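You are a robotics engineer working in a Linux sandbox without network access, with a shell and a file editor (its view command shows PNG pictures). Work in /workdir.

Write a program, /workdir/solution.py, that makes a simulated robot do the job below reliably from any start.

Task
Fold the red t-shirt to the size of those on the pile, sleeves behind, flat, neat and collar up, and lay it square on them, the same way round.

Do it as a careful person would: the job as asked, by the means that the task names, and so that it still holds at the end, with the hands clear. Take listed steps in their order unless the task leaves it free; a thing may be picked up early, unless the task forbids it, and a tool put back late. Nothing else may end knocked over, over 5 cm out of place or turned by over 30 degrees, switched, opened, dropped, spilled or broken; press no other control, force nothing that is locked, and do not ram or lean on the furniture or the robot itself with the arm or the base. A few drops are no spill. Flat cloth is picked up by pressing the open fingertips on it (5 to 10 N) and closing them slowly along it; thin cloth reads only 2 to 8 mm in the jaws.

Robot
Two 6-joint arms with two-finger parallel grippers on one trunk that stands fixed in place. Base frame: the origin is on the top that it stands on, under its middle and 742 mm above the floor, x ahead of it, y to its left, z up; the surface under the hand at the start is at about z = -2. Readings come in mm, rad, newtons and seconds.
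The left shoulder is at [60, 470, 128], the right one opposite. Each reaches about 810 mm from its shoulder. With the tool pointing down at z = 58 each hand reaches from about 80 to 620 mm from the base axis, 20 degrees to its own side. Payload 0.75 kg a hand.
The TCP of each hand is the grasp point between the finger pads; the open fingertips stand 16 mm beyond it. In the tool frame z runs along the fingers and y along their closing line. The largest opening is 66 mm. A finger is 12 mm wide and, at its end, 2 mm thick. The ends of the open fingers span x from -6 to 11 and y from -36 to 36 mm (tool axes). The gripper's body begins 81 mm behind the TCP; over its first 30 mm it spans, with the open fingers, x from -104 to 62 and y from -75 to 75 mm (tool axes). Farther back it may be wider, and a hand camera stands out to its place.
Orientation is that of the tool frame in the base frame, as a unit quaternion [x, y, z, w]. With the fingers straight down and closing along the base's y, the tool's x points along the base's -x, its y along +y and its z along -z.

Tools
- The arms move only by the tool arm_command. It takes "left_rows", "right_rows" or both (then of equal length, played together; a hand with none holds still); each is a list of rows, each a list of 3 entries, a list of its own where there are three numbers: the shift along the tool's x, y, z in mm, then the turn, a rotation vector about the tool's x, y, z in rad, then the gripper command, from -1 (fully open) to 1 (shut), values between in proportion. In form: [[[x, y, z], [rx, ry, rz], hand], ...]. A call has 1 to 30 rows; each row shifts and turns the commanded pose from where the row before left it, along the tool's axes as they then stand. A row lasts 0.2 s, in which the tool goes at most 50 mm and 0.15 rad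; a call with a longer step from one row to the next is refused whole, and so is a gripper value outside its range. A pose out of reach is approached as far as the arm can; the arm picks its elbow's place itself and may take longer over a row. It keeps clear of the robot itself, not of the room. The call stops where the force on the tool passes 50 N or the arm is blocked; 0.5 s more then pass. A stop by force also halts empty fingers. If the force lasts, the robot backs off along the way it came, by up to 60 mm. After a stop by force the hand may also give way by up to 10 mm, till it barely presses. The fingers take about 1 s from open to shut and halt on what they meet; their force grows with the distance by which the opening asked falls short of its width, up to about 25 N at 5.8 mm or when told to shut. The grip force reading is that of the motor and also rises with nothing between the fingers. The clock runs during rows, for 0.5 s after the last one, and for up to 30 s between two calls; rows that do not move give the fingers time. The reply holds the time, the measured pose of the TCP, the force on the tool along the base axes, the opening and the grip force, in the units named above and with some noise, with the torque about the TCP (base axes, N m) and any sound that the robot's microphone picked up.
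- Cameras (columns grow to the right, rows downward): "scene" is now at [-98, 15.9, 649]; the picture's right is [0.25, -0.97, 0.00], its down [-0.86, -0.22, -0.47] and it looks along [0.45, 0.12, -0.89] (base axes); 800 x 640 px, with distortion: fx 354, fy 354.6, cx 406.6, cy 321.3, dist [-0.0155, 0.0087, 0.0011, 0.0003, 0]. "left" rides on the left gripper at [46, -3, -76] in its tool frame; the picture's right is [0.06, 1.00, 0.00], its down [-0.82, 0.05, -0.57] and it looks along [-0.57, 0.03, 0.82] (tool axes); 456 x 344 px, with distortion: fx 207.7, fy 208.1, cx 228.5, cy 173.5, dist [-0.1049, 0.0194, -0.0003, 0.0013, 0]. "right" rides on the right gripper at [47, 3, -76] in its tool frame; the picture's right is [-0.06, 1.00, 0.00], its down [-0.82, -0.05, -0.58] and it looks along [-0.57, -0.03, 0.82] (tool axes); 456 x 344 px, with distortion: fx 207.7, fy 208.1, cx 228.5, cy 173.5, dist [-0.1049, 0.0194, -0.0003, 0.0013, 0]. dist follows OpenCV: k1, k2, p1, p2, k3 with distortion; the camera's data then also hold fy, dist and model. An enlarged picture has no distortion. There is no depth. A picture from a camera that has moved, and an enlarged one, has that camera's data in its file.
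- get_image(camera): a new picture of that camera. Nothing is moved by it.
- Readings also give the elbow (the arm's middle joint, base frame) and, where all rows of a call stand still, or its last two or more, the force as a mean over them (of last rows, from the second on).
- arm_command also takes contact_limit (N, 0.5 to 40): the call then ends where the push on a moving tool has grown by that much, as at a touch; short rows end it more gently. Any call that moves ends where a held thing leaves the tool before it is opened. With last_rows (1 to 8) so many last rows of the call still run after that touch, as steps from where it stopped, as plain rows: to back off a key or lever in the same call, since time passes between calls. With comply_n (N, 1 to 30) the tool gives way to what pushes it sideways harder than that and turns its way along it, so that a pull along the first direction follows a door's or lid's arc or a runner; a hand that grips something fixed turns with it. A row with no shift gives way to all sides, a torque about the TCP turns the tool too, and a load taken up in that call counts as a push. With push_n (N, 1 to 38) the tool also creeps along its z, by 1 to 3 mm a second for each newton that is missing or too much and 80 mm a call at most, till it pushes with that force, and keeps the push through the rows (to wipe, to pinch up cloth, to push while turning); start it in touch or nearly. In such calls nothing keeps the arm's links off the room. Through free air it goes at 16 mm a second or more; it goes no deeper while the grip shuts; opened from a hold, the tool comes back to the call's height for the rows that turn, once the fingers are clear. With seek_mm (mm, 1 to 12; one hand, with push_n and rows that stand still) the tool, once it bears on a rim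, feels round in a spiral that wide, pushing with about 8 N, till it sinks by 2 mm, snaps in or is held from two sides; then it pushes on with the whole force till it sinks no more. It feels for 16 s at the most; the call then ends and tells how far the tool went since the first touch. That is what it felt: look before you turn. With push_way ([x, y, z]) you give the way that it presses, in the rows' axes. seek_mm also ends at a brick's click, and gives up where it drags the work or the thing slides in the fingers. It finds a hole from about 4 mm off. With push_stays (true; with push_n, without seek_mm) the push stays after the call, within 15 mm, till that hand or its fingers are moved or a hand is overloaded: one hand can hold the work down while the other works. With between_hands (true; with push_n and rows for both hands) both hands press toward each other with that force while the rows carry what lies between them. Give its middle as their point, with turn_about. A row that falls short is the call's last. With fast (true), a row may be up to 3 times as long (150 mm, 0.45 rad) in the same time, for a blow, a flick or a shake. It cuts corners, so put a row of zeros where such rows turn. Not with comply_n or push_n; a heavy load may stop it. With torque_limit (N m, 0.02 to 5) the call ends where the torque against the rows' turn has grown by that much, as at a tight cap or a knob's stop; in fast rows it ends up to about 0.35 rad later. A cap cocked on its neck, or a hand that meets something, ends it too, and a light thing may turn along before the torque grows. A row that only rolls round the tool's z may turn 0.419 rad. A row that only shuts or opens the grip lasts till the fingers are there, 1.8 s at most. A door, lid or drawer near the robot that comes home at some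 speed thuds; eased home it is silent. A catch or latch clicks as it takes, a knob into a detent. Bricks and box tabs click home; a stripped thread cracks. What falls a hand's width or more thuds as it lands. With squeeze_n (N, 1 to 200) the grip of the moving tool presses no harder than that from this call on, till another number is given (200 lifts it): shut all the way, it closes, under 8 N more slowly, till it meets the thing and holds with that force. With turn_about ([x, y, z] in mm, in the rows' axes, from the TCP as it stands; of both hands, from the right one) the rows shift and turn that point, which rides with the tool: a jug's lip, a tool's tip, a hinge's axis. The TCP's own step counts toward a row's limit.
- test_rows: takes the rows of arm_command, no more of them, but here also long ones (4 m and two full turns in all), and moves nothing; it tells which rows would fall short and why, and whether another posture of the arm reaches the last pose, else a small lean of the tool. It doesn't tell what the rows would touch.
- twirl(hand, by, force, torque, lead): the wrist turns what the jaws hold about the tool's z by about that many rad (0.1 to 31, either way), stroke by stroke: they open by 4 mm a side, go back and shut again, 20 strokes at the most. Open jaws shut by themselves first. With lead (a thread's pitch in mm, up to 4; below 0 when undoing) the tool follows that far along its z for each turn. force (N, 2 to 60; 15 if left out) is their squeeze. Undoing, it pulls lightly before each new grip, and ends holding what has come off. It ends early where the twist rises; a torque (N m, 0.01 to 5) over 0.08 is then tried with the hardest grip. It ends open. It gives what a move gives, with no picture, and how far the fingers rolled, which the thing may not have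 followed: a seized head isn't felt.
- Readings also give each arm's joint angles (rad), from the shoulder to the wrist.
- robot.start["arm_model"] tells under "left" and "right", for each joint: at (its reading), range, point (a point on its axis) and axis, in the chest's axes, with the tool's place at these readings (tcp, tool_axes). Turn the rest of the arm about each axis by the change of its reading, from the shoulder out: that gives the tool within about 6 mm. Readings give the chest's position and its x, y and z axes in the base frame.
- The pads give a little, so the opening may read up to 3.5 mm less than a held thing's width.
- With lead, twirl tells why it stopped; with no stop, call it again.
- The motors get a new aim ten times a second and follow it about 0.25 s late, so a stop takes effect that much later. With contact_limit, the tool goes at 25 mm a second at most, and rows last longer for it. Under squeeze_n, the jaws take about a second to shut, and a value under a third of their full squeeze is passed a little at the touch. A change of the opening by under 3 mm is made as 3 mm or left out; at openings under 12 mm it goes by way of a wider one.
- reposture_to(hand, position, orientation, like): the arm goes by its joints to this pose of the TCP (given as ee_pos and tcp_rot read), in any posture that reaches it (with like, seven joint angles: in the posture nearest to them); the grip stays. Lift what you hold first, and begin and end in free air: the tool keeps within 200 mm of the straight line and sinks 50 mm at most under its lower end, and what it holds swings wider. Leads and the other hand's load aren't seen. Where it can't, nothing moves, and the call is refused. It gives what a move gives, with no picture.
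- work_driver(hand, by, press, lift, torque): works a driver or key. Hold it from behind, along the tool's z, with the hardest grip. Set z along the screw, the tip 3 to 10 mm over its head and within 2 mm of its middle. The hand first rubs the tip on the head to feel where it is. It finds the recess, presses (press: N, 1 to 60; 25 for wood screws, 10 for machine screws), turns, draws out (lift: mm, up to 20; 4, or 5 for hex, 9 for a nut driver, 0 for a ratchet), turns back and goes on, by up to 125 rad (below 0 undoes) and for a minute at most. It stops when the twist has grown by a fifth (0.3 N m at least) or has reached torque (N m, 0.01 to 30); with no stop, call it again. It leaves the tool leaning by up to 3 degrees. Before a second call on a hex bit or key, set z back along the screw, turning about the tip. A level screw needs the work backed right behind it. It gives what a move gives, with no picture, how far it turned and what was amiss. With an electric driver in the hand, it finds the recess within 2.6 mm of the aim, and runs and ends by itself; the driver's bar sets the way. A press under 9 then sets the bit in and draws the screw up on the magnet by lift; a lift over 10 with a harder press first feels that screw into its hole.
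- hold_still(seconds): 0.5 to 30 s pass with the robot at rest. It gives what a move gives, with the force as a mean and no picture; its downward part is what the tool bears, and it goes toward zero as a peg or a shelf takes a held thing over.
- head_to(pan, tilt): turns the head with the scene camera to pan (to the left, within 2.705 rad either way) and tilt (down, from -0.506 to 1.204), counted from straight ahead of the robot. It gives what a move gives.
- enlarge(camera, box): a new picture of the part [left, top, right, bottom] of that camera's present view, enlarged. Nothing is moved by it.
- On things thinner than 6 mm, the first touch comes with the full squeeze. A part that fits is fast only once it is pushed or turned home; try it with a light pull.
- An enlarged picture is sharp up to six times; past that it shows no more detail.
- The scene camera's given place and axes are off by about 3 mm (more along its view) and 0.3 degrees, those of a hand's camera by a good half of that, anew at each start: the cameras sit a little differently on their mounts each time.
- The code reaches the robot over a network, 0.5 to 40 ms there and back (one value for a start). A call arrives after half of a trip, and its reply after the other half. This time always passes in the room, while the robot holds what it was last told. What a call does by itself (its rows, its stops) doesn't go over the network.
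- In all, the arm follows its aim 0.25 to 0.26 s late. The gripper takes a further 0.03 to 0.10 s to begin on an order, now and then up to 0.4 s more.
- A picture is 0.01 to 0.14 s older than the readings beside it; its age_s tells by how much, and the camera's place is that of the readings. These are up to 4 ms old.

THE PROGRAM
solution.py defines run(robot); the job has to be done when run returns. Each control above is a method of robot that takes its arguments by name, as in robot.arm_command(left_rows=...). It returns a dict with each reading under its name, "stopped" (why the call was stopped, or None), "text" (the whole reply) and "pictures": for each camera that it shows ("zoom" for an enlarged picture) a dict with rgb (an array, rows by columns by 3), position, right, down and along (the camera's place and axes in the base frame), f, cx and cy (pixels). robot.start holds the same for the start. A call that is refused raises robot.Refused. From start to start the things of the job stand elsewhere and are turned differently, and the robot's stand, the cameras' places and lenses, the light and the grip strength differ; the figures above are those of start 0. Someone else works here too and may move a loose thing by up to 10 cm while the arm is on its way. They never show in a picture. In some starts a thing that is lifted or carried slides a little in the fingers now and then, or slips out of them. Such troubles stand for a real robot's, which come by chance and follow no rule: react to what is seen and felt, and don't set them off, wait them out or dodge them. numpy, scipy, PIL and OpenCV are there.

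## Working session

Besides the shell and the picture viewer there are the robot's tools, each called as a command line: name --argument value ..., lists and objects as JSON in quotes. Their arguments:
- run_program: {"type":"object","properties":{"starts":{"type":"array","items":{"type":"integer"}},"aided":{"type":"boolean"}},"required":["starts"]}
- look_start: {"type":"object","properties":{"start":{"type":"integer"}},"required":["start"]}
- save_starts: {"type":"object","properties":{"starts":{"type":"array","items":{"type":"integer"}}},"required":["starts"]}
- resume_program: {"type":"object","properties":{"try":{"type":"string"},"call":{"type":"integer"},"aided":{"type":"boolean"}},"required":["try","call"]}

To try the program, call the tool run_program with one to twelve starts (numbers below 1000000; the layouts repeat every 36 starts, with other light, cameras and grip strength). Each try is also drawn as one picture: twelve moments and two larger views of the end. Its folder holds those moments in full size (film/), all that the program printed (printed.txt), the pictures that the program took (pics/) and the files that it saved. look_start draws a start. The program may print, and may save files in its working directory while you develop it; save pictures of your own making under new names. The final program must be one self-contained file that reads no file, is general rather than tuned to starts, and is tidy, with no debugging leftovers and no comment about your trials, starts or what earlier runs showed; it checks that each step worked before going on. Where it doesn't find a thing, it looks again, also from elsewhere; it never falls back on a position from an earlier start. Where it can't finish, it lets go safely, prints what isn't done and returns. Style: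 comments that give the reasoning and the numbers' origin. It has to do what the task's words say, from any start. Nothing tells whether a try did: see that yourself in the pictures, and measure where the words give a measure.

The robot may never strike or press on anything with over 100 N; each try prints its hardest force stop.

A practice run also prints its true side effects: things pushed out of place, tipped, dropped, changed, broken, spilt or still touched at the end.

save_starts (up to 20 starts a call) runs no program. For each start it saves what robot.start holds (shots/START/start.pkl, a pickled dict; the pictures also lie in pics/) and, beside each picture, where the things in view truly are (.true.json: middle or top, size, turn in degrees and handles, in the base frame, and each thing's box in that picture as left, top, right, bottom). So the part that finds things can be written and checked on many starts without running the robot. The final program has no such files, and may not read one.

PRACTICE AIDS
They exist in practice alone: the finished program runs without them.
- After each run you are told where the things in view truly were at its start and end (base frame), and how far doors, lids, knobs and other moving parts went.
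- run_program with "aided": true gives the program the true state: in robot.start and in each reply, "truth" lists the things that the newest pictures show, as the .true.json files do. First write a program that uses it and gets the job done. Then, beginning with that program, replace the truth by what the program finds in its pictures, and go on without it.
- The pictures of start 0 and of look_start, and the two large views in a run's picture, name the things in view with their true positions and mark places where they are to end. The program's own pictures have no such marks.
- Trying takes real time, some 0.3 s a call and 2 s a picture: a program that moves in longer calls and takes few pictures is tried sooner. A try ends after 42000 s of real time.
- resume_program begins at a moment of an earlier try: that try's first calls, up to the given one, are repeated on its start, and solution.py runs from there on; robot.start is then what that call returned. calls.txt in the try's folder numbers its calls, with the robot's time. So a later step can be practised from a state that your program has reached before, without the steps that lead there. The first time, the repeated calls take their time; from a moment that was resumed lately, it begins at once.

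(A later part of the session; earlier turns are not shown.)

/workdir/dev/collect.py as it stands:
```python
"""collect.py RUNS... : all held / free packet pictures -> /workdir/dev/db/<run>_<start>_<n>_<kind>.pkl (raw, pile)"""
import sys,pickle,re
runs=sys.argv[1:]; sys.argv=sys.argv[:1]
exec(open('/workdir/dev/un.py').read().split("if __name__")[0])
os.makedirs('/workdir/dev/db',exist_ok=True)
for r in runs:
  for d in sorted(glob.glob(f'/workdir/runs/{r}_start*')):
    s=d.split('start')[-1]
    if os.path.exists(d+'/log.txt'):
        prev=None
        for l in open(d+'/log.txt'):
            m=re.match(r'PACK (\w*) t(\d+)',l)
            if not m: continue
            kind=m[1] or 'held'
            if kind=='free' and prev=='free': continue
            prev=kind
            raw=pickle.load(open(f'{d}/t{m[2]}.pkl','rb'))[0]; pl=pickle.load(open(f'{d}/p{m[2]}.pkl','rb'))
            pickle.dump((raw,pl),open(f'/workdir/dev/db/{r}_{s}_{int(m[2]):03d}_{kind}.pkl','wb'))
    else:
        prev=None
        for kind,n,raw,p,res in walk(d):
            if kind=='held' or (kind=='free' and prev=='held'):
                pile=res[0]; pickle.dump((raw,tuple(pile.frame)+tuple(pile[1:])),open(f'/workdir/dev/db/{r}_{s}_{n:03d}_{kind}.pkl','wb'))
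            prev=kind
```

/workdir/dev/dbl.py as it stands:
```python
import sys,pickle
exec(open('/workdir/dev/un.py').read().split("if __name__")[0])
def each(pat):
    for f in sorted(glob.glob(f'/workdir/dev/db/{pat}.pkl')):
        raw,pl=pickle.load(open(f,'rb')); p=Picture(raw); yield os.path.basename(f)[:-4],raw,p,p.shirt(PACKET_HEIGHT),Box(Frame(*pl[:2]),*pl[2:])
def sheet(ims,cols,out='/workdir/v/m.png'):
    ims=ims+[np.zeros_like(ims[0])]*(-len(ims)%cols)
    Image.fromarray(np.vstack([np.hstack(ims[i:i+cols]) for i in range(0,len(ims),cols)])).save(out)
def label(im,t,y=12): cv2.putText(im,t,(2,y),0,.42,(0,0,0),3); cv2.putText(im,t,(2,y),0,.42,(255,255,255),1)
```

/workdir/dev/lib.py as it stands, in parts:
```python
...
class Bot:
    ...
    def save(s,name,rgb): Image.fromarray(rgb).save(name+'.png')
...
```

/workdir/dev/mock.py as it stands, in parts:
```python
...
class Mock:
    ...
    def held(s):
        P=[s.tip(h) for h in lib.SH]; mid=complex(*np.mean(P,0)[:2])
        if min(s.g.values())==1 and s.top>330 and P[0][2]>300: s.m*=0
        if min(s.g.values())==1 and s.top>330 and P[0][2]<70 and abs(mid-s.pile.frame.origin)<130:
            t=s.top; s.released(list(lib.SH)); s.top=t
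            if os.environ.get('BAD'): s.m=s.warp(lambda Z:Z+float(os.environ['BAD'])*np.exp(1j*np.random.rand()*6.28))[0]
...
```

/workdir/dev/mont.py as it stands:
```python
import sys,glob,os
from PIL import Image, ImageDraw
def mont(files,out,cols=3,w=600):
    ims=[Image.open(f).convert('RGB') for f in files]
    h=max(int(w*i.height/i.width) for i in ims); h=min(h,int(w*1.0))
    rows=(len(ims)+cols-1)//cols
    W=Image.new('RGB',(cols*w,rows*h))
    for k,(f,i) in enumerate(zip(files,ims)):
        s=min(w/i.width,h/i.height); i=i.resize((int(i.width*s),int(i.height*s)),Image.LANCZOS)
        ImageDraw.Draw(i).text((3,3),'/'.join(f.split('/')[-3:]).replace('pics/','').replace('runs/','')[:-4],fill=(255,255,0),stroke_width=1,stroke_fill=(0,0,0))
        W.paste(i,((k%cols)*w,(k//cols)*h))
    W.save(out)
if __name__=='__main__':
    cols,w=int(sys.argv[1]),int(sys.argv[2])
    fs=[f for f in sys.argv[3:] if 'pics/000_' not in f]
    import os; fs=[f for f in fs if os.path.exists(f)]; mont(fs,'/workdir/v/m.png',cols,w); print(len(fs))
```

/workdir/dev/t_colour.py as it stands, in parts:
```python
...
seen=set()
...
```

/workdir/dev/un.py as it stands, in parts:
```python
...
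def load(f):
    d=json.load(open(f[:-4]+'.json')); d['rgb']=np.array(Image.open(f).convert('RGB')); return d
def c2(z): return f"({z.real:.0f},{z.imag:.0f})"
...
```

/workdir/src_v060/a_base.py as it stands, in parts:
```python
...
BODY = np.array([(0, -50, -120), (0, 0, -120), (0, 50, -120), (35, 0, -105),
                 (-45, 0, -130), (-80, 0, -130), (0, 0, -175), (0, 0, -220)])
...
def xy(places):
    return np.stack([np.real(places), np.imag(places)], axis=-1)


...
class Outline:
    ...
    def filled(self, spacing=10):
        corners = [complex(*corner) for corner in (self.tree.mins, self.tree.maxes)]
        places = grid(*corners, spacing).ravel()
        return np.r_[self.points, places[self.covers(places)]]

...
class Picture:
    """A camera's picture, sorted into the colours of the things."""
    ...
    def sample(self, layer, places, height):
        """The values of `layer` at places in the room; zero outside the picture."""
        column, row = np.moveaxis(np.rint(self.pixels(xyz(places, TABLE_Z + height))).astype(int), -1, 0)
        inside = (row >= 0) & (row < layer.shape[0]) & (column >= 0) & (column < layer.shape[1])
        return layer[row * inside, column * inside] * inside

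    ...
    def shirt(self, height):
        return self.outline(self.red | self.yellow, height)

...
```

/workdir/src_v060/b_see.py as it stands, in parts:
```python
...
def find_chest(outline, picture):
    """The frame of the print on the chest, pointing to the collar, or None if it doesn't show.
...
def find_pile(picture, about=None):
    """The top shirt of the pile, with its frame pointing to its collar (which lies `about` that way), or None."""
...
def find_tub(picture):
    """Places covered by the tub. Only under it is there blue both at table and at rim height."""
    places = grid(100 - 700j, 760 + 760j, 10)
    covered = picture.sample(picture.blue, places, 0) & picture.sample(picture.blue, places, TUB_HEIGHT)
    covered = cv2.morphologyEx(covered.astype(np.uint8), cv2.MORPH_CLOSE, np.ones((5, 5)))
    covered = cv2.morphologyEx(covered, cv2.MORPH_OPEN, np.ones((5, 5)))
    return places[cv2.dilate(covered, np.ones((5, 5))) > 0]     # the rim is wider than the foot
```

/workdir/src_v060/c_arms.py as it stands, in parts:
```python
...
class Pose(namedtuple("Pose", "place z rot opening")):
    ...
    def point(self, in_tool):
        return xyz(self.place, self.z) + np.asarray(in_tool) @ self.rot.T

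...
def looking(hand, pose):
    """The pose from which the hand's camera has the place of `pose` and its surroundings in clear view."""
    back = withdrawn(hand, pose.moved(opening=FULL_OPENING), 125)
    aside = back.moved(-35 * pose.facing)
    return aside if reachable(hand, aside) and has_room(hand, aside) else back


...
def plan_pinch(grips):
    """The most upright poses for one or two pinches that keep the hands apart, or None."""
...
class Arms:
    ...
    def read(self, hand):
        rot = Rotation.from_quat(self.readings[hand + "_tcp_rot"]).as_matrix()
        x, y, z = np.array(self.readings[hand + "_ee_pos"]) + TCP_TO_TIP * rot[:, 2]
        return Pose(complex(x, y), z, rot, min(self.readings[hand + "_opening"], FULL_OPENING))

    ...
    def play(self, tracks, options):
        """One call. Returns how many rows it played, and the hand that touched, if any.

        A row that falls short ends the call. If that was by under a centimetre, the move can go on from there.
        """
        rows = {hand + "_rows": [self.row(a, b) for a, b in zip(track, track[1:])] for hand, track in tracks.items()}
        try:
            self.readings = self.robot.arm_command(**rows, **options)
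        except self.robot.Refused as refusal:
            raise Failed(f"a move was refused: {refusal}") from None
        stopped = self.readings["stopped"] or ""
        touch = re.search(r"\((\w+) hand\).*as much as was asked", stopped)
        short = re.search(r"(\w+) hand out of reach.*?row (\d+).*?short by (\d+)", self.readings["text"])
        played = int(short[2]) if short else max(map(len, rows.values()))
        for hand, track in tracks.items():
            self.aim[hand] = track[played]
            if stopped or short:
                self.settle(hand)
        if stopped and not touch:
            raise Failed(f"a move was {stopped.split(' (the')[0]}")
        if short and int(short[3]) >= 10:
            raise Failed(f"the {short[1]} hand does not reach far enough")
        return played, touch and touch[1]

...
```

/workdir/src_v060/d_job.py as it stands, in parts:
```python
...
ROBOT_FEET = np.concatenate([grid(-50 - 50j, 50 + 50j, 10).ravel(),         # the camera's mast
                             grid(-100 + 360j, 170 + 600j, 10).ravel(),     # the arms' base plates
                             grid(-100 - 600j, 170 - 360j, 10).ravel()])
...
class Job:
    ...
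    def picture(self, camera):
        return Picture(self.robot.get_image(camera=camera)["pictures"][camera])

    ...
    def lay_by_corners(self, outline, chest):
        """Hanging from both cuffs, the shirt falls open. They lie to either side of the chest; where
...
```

View /workdir/v/m.png

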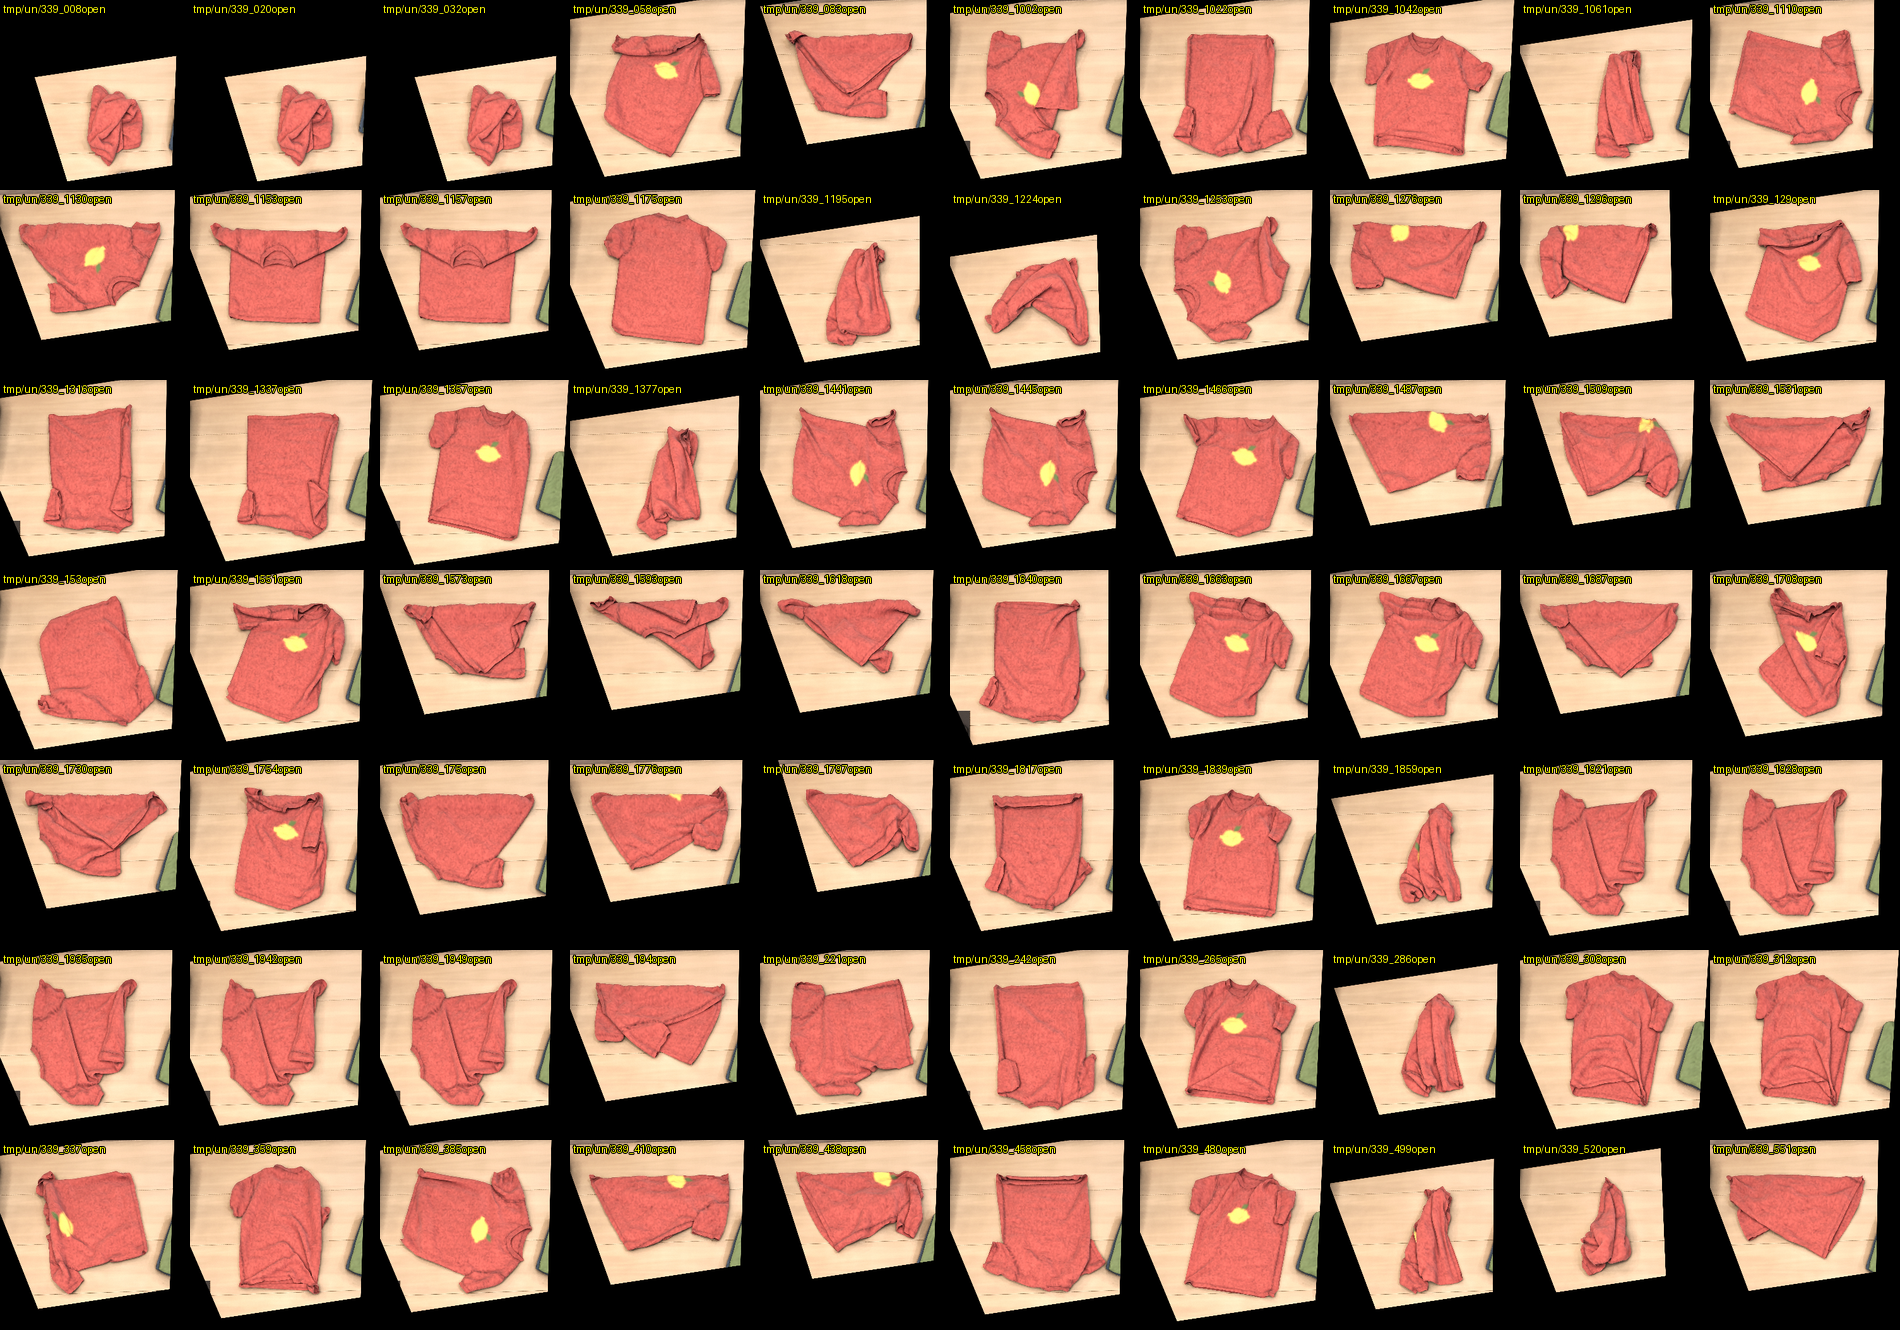

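```bash
cd /workdir && python3 - <<'E'
exec(open('/workdir/dev/dbl.py').read())
ims=[]
for n in ('058','1042','1839'):
    raw=load(f'runs/060_start339/pics/{n}_zoom.png'); p=Picture(raw); o=p.shirt(3); ch=find_chest(o,p)
    rgb=raw['rgb'].astype(float); m=(rgb[...,1]>200)&(rgb[...,2]<150)
    print(n,ch,p.yellow.sum(),m.sum(),np.median(rgb[m],0),np.median(rgb[~p.red&~m],0),np.median(rgb[p.red],0))
    im=raw['rgb'].copy(); im[p.yellow]=(0,0,255); im[p.green]=(0,255,0); ims.append(cv2.resize(im,(600,480)))
sheet(ims,3)
E
awk "/== 346/{p=1;print;next} /==/{p=0} p" /tmp/un060.txt;  awk "/== 340/{p=1;print;next} /==/{p=0} p" /tmp/un060.txt
```

```text
058 None 1092 4081 [255. 253. 134.] [253. 214. 176.] [235. 111. 101.]
1042 None 986 4268 [255. 254. 135.] [252. 213. 175.] [234. 111. 101.]
1839 None 896 3822 [255. 254. 136.] [252. 213. 175.] [234. 111. 101.]
== 346
6 pile (257,-234) -66 176x212
18 pile (283,-293) -1 216x172
31 pile (293,-223) -23 216x169
172 half (205,-11) lead 26
196 held 222x166 col -13 [-23, -25, -2, 0, 32, 16, -7, 8] E130 A67 J56 C56
210 held 209x176 col -4 [-3, -2, 6, 12, -4, -3, -6, 5] W66 K90 V60
224 held 204x165 col -13 [-4, -1, -5, 2, -7, -13, -3, 1] L71 C56
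233 free 224x168 col -7 [-7, 1, -10, 0, -1, -5, -3, 2] J92
238 free 224x168 col -7 [-7, 1, -10, 0, -1, -5, -3, 2] J92
525 half (223,-2) lead 69
771 half (209,-1) lead 19
792 held 196x171 col -5 [-17, -21, -3, -1, 14, 10, 1, 9] E83 J78
806 held 191x165 col -5 [-6, -8, -3, 1, 6, -4, -4, -1] J130
820 held 201x168 col -4 [0, -1, 1, 2, -9, -14, 0, -1] L58 E56
828 free 214x174 col -2 [-1, 2, -2, 0, -6, -12, 1, 3] V69
830 free 214x174 col -2 [-1, 2, -2, 0, -6, -12, 1, 3] V69
839 free 212x178 col -5 [0, 3, 2, -1, -7, -12, 2, 5] 
848 free 212x178 col 0 [-3, 5, 3, 0, -6, -12, 3, 5] L58
850 free 212x178 col 0 [-3, 4, 3, 0, -5, -12, 3, 5] L58
== 340
5 pile (269,-215) -48 179x212
17 pile (201,-251) 18 211x181
29 pile (277,-234) -16 206x182
43 pile (259,-226) -21 205x182
213 half (234,-14) lead -20
313 half (210,7) lead 26
337 held 202x168 col -5 [-9, -10, -3, -17, 11, 3, 6, -9] W104 E68 A59 J55
351 held 211x175 col -1 [-7, -9, 3, 0, 16, -7, -4, -2] L64 E65 A93 S70
365 held 214x165 col -2 [1, 0, -8, -6, 7, -2, 0, 0] J101
379 held 213x167 col -4 [-1, 1, -3, -6, 6, 0, -5, -2] J143 S55
393 held 209x166 col -6 [-7, -6, 3, -8, 0, -8, -8, 1] L61 W61 J114 S67 K66
407 held 213x172 col -1 [-3, -4, 6, 2, 6, -11, -8, 3] L61 A70 J111 S61
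421 held 207x161 col -16 [0, 3, -6, -11, -4, -11, -5, 3] W64 J104 S61 K58 C69
537 half (208,-13) lead 20
561 held 212x175 col -4 [-12, -6, -4, -18, 18, 7, 11, 10] E73 A56 J110 S59 K85 V57
575 held 208x164 col -6 [-7, -6, 2, -13, 9, -5, -7, -6] W83 A59 J99 S67 K69 V62
589 held 215x177 col -9 [10, 23, -1, -1, -9, -7, -7, 3] L66 E92 J129 S71 V62
603 held 208x182 col 4 [-1, 11, 5, -5, -5, 3, -3, 1] J130 S58
617 held 221x167 col -1 [4, 19, -7, -6, -1, -6, -10, -5] L71 W71 E75 A59 J64 S73
625 free 235x169 col 12 [13, 17, -9, -7, -4, 4, -14, -6] L85 W91 E69
630 free 235x169 col 12 [13, 17, -9, -7, -4, 4, -14, -7] L85 W91 E69
648 free 229x165 col 7 [13, 14, -11, -9, -7, -3, -13, -7] W98 E56 S56 K62 C58
727 half (202,-7) lead 24
748 held 203x173 col 3 [1, 7, 7, -9, -5, -6, 9, -4] W64 A65 B80 S62
762 held 202x176 col 4 [-3, 4, 2, -3, -2, -13, 1, -4] L64 S76
770 free 204x180 col 4 [1, 6, -2, -5, -8, -2, 0, -1] 
772 free 203x180 col 4 [1, 6, -2, -5, -8, -2, 0, -1] 
781 free 203x179 col 1 [-2, 7, -1, -4, -9, -4, 0, -2] 
790 free 202x181 col 0 [-7, 8, 1, -4, -11, -8, 2, 1] L70 A62
792 free 202x181 col 0 [-7, 8, 1, -4, -11, -8, 2, 1] L70 A61
```

View /workdir/v/m.png

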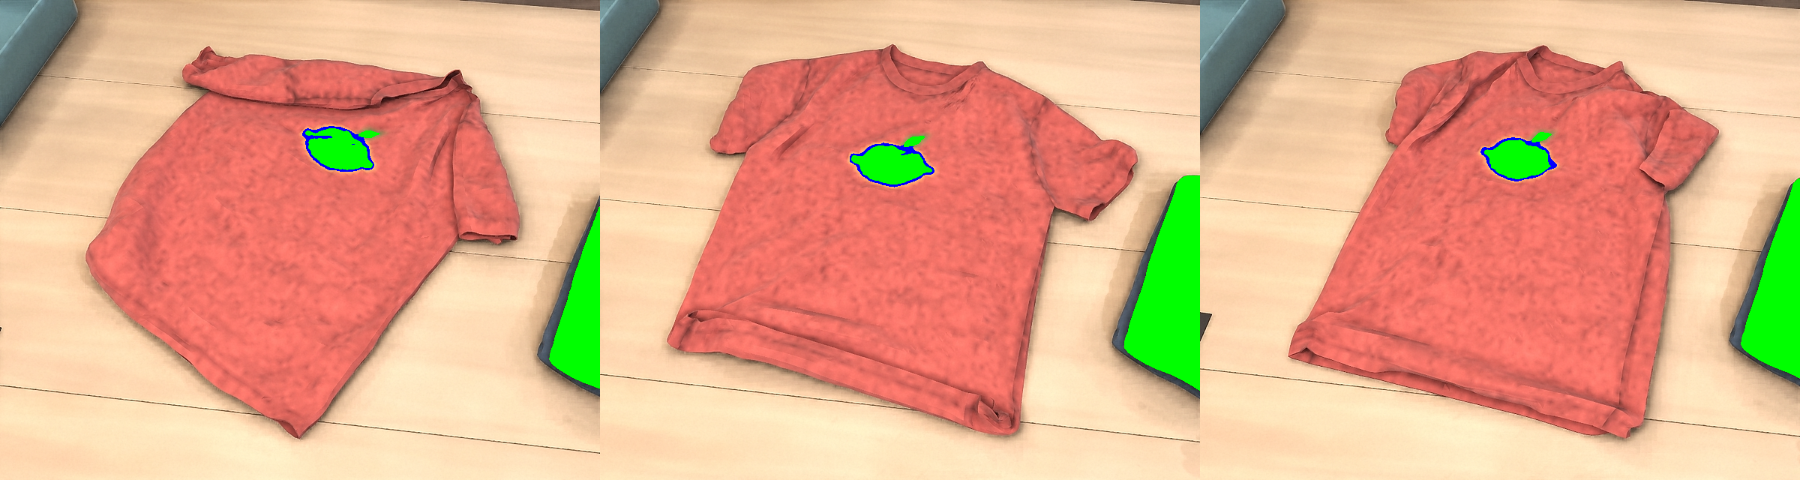

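```bash
cd /workdir && python3 dev/mont.py 6 310 $(ls runs/060_start346/pics/*scene.png | awk -F/ '{n=$4+0; if(n>=236&&n<=480)print}' | python3 -c "
import sys
last=-9
for l in sys.stdin:
    n=int(l.split('/')[-1][:3])
    if n-last>3: print(l.strip())
    last=n" | head -24); ls runs/060_start346/film; sed -n 236,300p runs/060_start346/calls.txt | tr '\n' ';' | sed 's/ s / /g; s/arm_command/A/g; s/get_image/I/g'
```

```text
17
00_0s.png
01_479s.png
02_584s.png
03_684s.png
04_749s.png
05_835s.png
06_876s.png
07_910s.png
08_949s.png
09_1001s.png
10_1019s.png
11_1029s.png
236 302.1 I;237 303.9 A;238 303.9 I;239 303.9 I;240 306.1 A;241 309.7 A;242 309.7 I;243 310.4 A;244 310.5 I;245 311.2 A;246 311.2 I;247 316.6 A;248 318.4 A;249 321.9 A;250 321.9 I;251 321.9 enlarge;252 322.0 I;253 326.6 A;254 326.6 I;255 326.6 I;256 327.8 A;257 329.5 A;258 331.0 A;259 331.7 A;260 331.7 I;261 331.7 I;262 333.3 A;263 333.3 I;264 335.4 A;265 339.1 A;266 339.1 I;267 340.1 A;268 340.1 I;269 340.8 A;270 340.9 I;271 341.6 A;272 341.6 I;273 342.4 A;274 342.4 I;275 343.3 A;276 348.5 A;277 350.6 A;278 353.5 A;279 353.5 I;280 353.6 enlarge;281 353.6 I;282 357.6 A;283 357.6 I;284 357.6 I;285 359.2 A;286 360.7 A;287 363.8 A;288 363.8 I;289 363.9 enlarge;290 364.0 I;291 367.1 A;292 367.1 I;293 367.1 I;294 368.4 A;295 369.5 A;296 370.6 A;297 371.8 A;298 372.8 A;299 373.8 A;300 375.2 A;
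```

View /workdir/v/m.png

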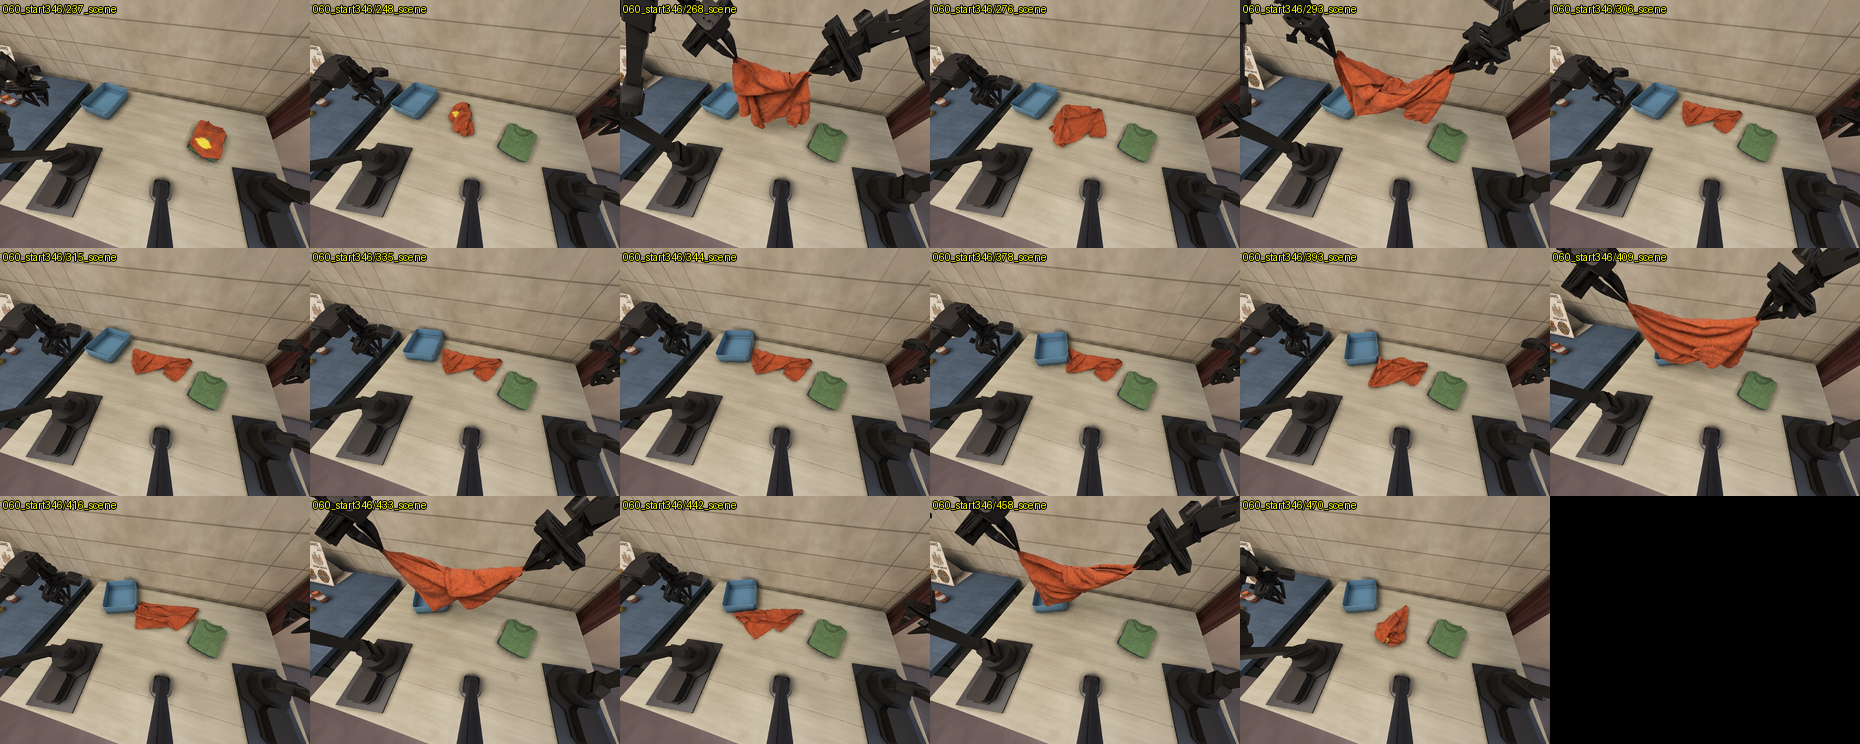

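```bash
cd /workdir && cat > dev/t_346.py <<'E'
exec(open('/workdir/dev/dbl.py').read())
d='/workdir/runs/060_start346/pics/'
class Stop(Exception): pass
for n in (276,306,315,335,344,378,393,416,442):
    ov=Picture(load(d+f'{n}_scene.png')); p=Picture(load(d+f'{n+1}_zoom.png')); o=p.shirt(3)
    j=Job.__new__(Job); j.tried=[]; tub=find_tub(ov); j.obstacles=cKDTree(xy(np.r_[find_pile(ov).filled(12),tub,ROBOT_FEET])); j.tub=cKDTree(xy(tub))
    def pinch(grips,outline):
        for h,q in plan_pinch(grips).items():
            b=q.point(BODY); print(n,h,c2(q.place),f'face {np.degrees(np.angle(q.facing)):.0f} lean {q.lean:.2f} tub n={len(tub)} gap tip {np.abs(tub-q.place).min():.0f}',[(int(np.abs(tub-complex(x,y)).min()),int(z)) for x,y,z in b] if h=='left' else '', 'look',c2(looking(h,q).place),int(looking(h,q).z))
        raise Stop
    j.pinch=pinch
    try: j.lay_by_corners(p.shirt(7),find_chest(o,p))
    except Stop: pass
for f in sorted(glob.glob(d+'*left.json')):
    n=int(f.split('/')[-1][:3])
    if 300<n<470: q=json.load(open(f)); print(n,np.round(q['position']).astype(int),np.round(q['along'],2),end=' | ')
E
python3 dev/t_346.py; python3 dev/mont.py 5 370 $(ls runs/060_start346/pics/*left.png | awk -F/ '{n=$4+0; if(n>=300&&n<=400)print}' | head -15)
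```

```text
276 left (316,312) face 3 lean 0.00 tub n=767 gap tip 101 [(141, 116), (100, 116), (67, 116), (126, 101), (77, 126), (68, 126), (100, 171), (100, 216)] look (281,311) 121
276 right (518,22) face 56 lean 0.45 tub n=767 gap tip 329  look (468,-52) 108
306 left (567,270) face -64 lean 0.55 tub n=766 gap tip 80 [(55, 98), (23, 98), (4, 98), (10, 67), (53, 130), (80, 148), (8, 145), (4, 183)] look (523,360) 102
306 right (519,-119) face 69 lean 0.00 tub n=766 gap tip 470  look (506,-152) 121
315 left (567,270) face -64 lean 0.55 tub n=765 gap tip 73 [(57, 98), (23, 98), (4, 98), (11, 67), (53, 130), (73, 148), (8, 145), (5, 183)] look (522,360) 102
315 right (519,-119) face 69 lean 0.00 tub n=765 gap tip 465  look (506,-152) 121
335 left (567,271) face -62 lean 0.50 tub n=764 gap tip 42 [(11, 101), (2, 101), (6, 101), (3, 71), (19, 131), (50, 148), (4, 149), (5, 189)] look (523,355) 105
335 right (518,-121) face 67 lean 0.00 tub n=764 gap tip 431  look (504,-153) 121
344 left (567,271) face -62 lean 0.50 tub n=754 gap tip 29 [(4, 101), (1, 101), (6, 101), (2, 71), (9, 131), (35, 148), (5, 149), (4, 189)] look (523,355) 105
344 right (518,-121) face 67 lean 0.00 tub n=754 gap tip 411  look (504,-153) 121
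378 left (362,209) face -116 lean 0.00 tub n=781 gap tip 61 [(97, 116), (61, 116), (44, 116), (37, 101), (98, 126), (131, 126), (61, 171), (61, 216)] look (378,240) 121
393 left (256,231) face -129 lean 0.00 tub n=780 gap tip 157 [(182, 116), (157, 116), (130, 116), (128, 101), (193, 126), (224, 126), (157, 171), (157, 216)] look (278,258) 121
393 right (475,-101) face 37 lean 0.00 tub n=780 gap tip 331  look (447,-122) 121
416 left (300,202) face -123 lean 0.00 tub n=773 gap tip 125 [(154, 116), (124, 116), (101, 116), (95, 101), (163, 126), (194, 126), (124, 171), (124, 216)] look (319,231) 121
416 right (517,-178) face 17 lean 0.10 tub n=773 gap tip 418  look (472,-192) 120
442 left (344,328) face -114 lean 0.00 tub n=762 gap tip 61 [(97, 116), (60, 116), (24, 116), (37, 101), (90, 126), (114, 126), (60, 171), (60, 216)] look (358,360) 121
442 right (484,-69) face 27 lean 0.05 tub n=762 gap tip 309  look (448,-88) 120
310 [476 441 154] [ 0.43 -0.8  -0.42] | 319 [474 440 149] [ 0.43 -0.8  -0.42] | 339 [476 432 162] [ 0.44 -0.77 -0.46] | 348 [474 432 163] [ 0.45 -0.77 -0.46] | 354 [518 342  61] [ 0.48 -0.76 -0.43] | 357 [515 334  62] [ 0.48 -0.76 -0.44] | 364 [518 332  60] [ 0.47 -0.77 -0.42] | 366 [513 331  61] [ 0.47 -0.77 -0.43] | 373 [512 329  60] [ 0.46 -0.78 -0.43] | 382 [386 292 209] [-0.23 -0.52 -0.82] | 386 [381 254  85] [-0.22 -0.53 -0.82] | 388 [383 252  86] [-0.22 -0.53 -0.82] | 397 [304 297 211] [-0.32 -0.46 -0.83] | 403 [289 267  86] [-0.31 -0.47 -0.83] | 406 [279 269  85] [-0.3  -0.48 -0.83] | 420 [337 276 210] [-0.28 -0.49 -0.82] | 426 [326 236  85] [-0.28 -0.5  -0.82] | 429 [330 243  85] [-0.28 -0.5  -0.82] | 446 [228 274 211] [ 0.   -0.56 -0.83] | 452 [230 238  84] [ 0.01 -0.57 -0.82] | 455 [235 240  85] [ 0.01 -0.57 -0.82] | 13
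```

View /workdir/v/m.png

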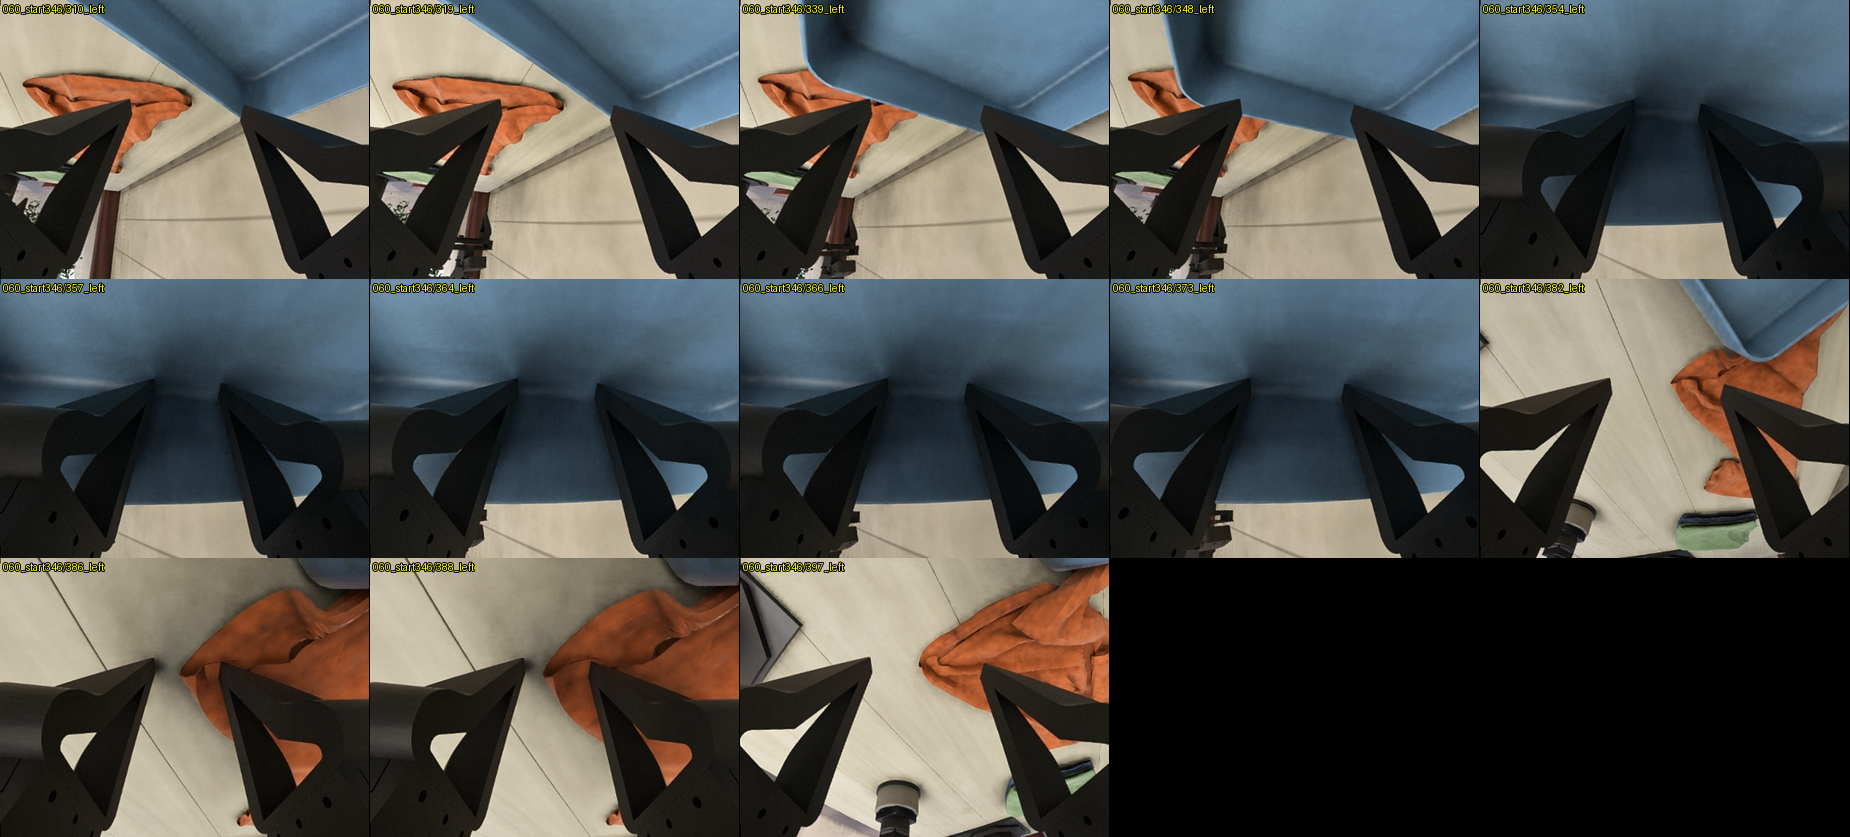

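```bash
cd /workdir && sed -n 622,655p runs/060_start340/calls.txt | tr '\n' ';' | sed 's/ s / /g; s/arm_command/A/g; s/get_image/I/g'; f(){ ls /tmp/un/$1_* | awk -F_ -v a=$2 -v b=$3 '{n=$2+0; if(n>=a&&n<=b&&n-l>5){print}; l=n}'; }; python3 dev/mont.py 10 190 $(f 346 248 306) $(f 346 393 760) $(f 314 283 490) $(f 324 225 470) $(f 340 631 720)
```

```text
622 753.1 enlarge;623 756.3 A;624 758.0 A;625 760.3 A;626 761.7 A;627 763.8 A;628 770.4 A;629 772.3 A;630 776.3 A;631 776.3 I;632 776.4 enlarge;633 776.5 I;634 776.6 enlarge;635 776.7 I;636 780.3 A;637 780.3 I;638 780.4 I;639 781.5 A;640 783.6 A;641 785.2 A;642 785.9 A;643 785.9 I;644 786.0 I;645 787.5 A;646 787.5 I;647 789.7 A;648 793.3 A;649 793.3 I;650 798.7 A;651 800.5 A;652 804.0 A;653 804.0 I;654 804.1 enlarge;655 804.2 I;42
```

View /workdir/v/m.png

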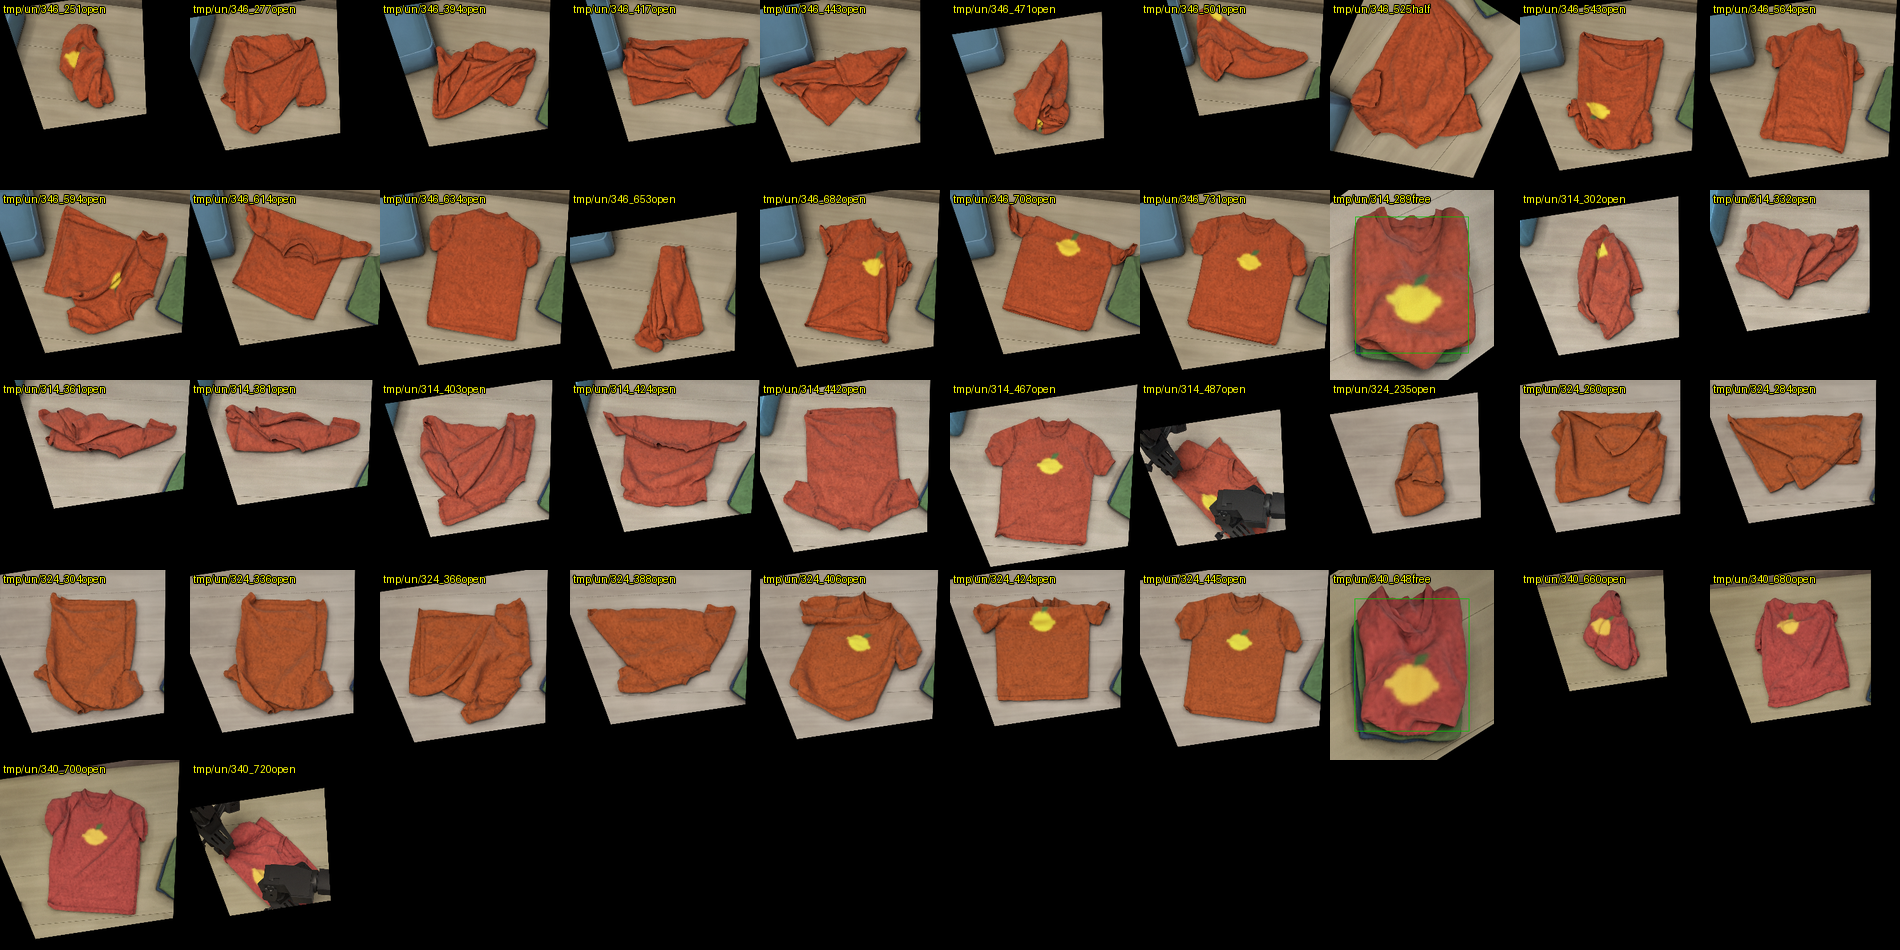

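```bash
cd /workdir && cat > dev/t_lem.py <<'E'
exec(open('/workdir/dev/dbl.py').read())
np.set_printoptions(precision=2,suppress=True,linewidth=200)
def white(raw):
    rgb=cv2.GaussianBlur(np.asarray(raw["rgb"],np.float32),(0,0),.8)+4; bottom=rgb.min(axis=2)
    pale=(bottom>0.6*np.percentile(bottom,97))&(np.abs(np.log(rgb[...,0]/rgb[...,1]))<0.25)
    return rgb,np.median(rgb[pale],axis=0),pale.mean()
rows=[];seen=set();S=[]
for f in sorted(glob.glob('dev/db/*held.pkl')):
    s=f.split('/')[-1][4:7]
    if s not in seen: seen.add(s); S.append((s,pickle.load(open(f,'rb'))[0]))
S.append(('339',load('runs/060_start339/pics/1042_zoom.png')))
for s,raw in S:
    p=Picture(raw); rgb,w,_=white(raw); n=rgb/w
    hole=cv2.morphologyEx(p.red.astype(np.uint8),cv2.MORPH_CLOSE,np.ones((201,201)))>0
    m=cv2.erode((hole&(n[...,1]>1.3*n[...,2])&(n[...,1]>.65)&~p.red).astype(np.uint8),np.ones((9,9)))>0
    g=cv2.erode((p.green&(n[...,0]<.7)).astype(np.uint8),np.ones((5,5)))>0
    L=np.median(n[m],0); G=np.percentile(n[g],99,axis=0)
    rows.append(np.r_[int(s),w,L,L[0]/L[1],L[1]/L[2],G,np.median(rgb[m],0),np.median(rgb[p.red],0)])
R=np.array(rows); np.save('/tmp/lem.npy',R)
print('start white(3) lemon(3) r/g g/b green99(3) rawlemon rawred'); print(R.min(0)); print(np.median(R,0)); print(R.max(0))
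print(R[np.argsort(R[:,7])[:4]]); print(R[np.argsort(R[:,8])[:3]]); print(R[np.argsort(R[:,4])[:3]])
W=[]
for d in sorted(glob.glob('shots/*')):
    raw=pickle.load(open(d+'/start.pkl','rb'))['pictures']['scene']; p=Picture(raw); rgb,w,_=white(raw); o=p.shirt(10)
    ring=o.points+40*o.normals; t=[np.median(p.sample(rgb[...,k],ring,0)) for k in range(3)]
    W.append(np.r_[int(d.split('/')[-1]),w,t,np.median(rgb[p.red],0)])
W=np.array(W); np.save('/tmp/whites.npy',W); print(len(W)); print(W[np.argsort(-W[:,5])[:5]]); print(W[np.argsort(W[:,5])[:3]]); print(W[np.argsort(-W[:,4]/W[:,5])[:3]])
E
python3 dev/collect.py 060 >/dev/null 2>&1; python3 dev/t_lem.py
```

```text
start white(3) lemon(3) r/g g/b green99(3) rawlemon rawred
[100.   115.4  105.44  93.03   1.     1.     0.35   0.85   1.52   0.45   0.6    0.44 160.45 118.65  33.73 103.94  52.63  30.23]
[316.   160.42 148.58 130.05   1.4    1.29   0.59   1.08   2.16   0.58   0.77   0.57 220.99 192.46  76.74 153.11  73.91  60.51]
[351.   257.65 219.48 181.18   1.88   1.7    0.86   1.19   4.47   0.69   0.99   0.76 258.63 258.3  140.1  238.17 114.94 104.83]
[[339.   257.65 219.48 181.18   1.     1.18   0.77   0.85   1.52   0.64   0.81   0.67 258.6  258.3  140.1  238.17 114.94 104.83]
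 [316.   184.26 166.61 149.47   1.09   1.13   0.42   0.96   2.71   0.51   0.69   0.45 200.19 188.93  62.45 148.68  75.09  42.12]
 [104.   149.4  137.5  112.44   1.42   1.44   0.44   0.99   3.25   0.59   0.86   0.69 212.74 198.35  49.89 159.1   76.8   35.08]
 [328.   156.6  142.96 127.07   1.52   1.53   0.71   0.99   2.16   0.63   0.88   0.66 237.37 218.77  89.95 177.39  90.53  63.73]]
[[339.   257.65 219.48 181.18   1.     1.18   0.77   0.85   1.52   0.64   0.81   0.67 258.6  258.3  140.1  238.17 114.94 104.83]
 [119.   165.22 151.21 103.92   1.38   1.21   0.74   1.14   1.63   0.52   0.69   0.56 227.73 183.04  77.06 151.38  64.89  64.75]
 [112.   171.77 157.01 133.     1.35   1.2    0.7    1.12   1.71   0.55   0.69   0.54 231.05 187.98  92.97 154.79  75.8   67.23]]
[[339.   257.65 219.48 181.18   1.     1.18   0.77   0.85   1.52   0.64   0.81   0.67 258.6  258.3  140.1  238.17 114.94 104.83]
 [113.   184.45 174.76 148.12   1.08   1.     0.56   1.08   1.77   0.46   0.61   0.47 198.48 174.29  83.63 139.2   72.19  62.29]
 [118.   167.66 159.37 149.27   1.08   1.07   0.59   1.01   1.8    0.47   0.62   0.46 181.59 170.93  88.7  122.26  70.16  60.51]]
176
[[ 274.    250.79  253.03  250.9   258.76  258.74  258.7   225.69  110.63  112.65]
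 [1056.    217.36  219.84  230.63  258.62  258.69  258.68  219.3   114.03  122.13]
 [   0.    257.46  247.82  233.95  258.27  257.69  243.66  214.02  119.9   100.01]
 [1021.    235.84  217.22  174.68  258.69  256.01  208.21  218.43  115.27   86.56]
 [   8.    257.03  246.74  213.56  258.08  255.96  220.72  189.67  100.85   54.03]]
[[  24.    165.46  149.27  145.54  150.39  134.62  128.88  126.41   60.08   60.58]
 [ 216.    144.75  138.06  110.91  146.02  139.5   111.87  124.14   61.38   51.92]
 [1004.    165.12  157.24  152.35  147.79  139.91  134.04  152.08   80.46   59.37]]
[[1029.    200.22  162.31  129.21  204.52  165.9   124.38   91.3    44.87   35.74]
 [  17.    202.02  171.32  153.86  228.56  186.11  158.3   172.82   81.71   69.85]
 [ 226.    191.78  160.31  142.82  233.38  191.26  160.89  152.44   68.27   55.43]]
```

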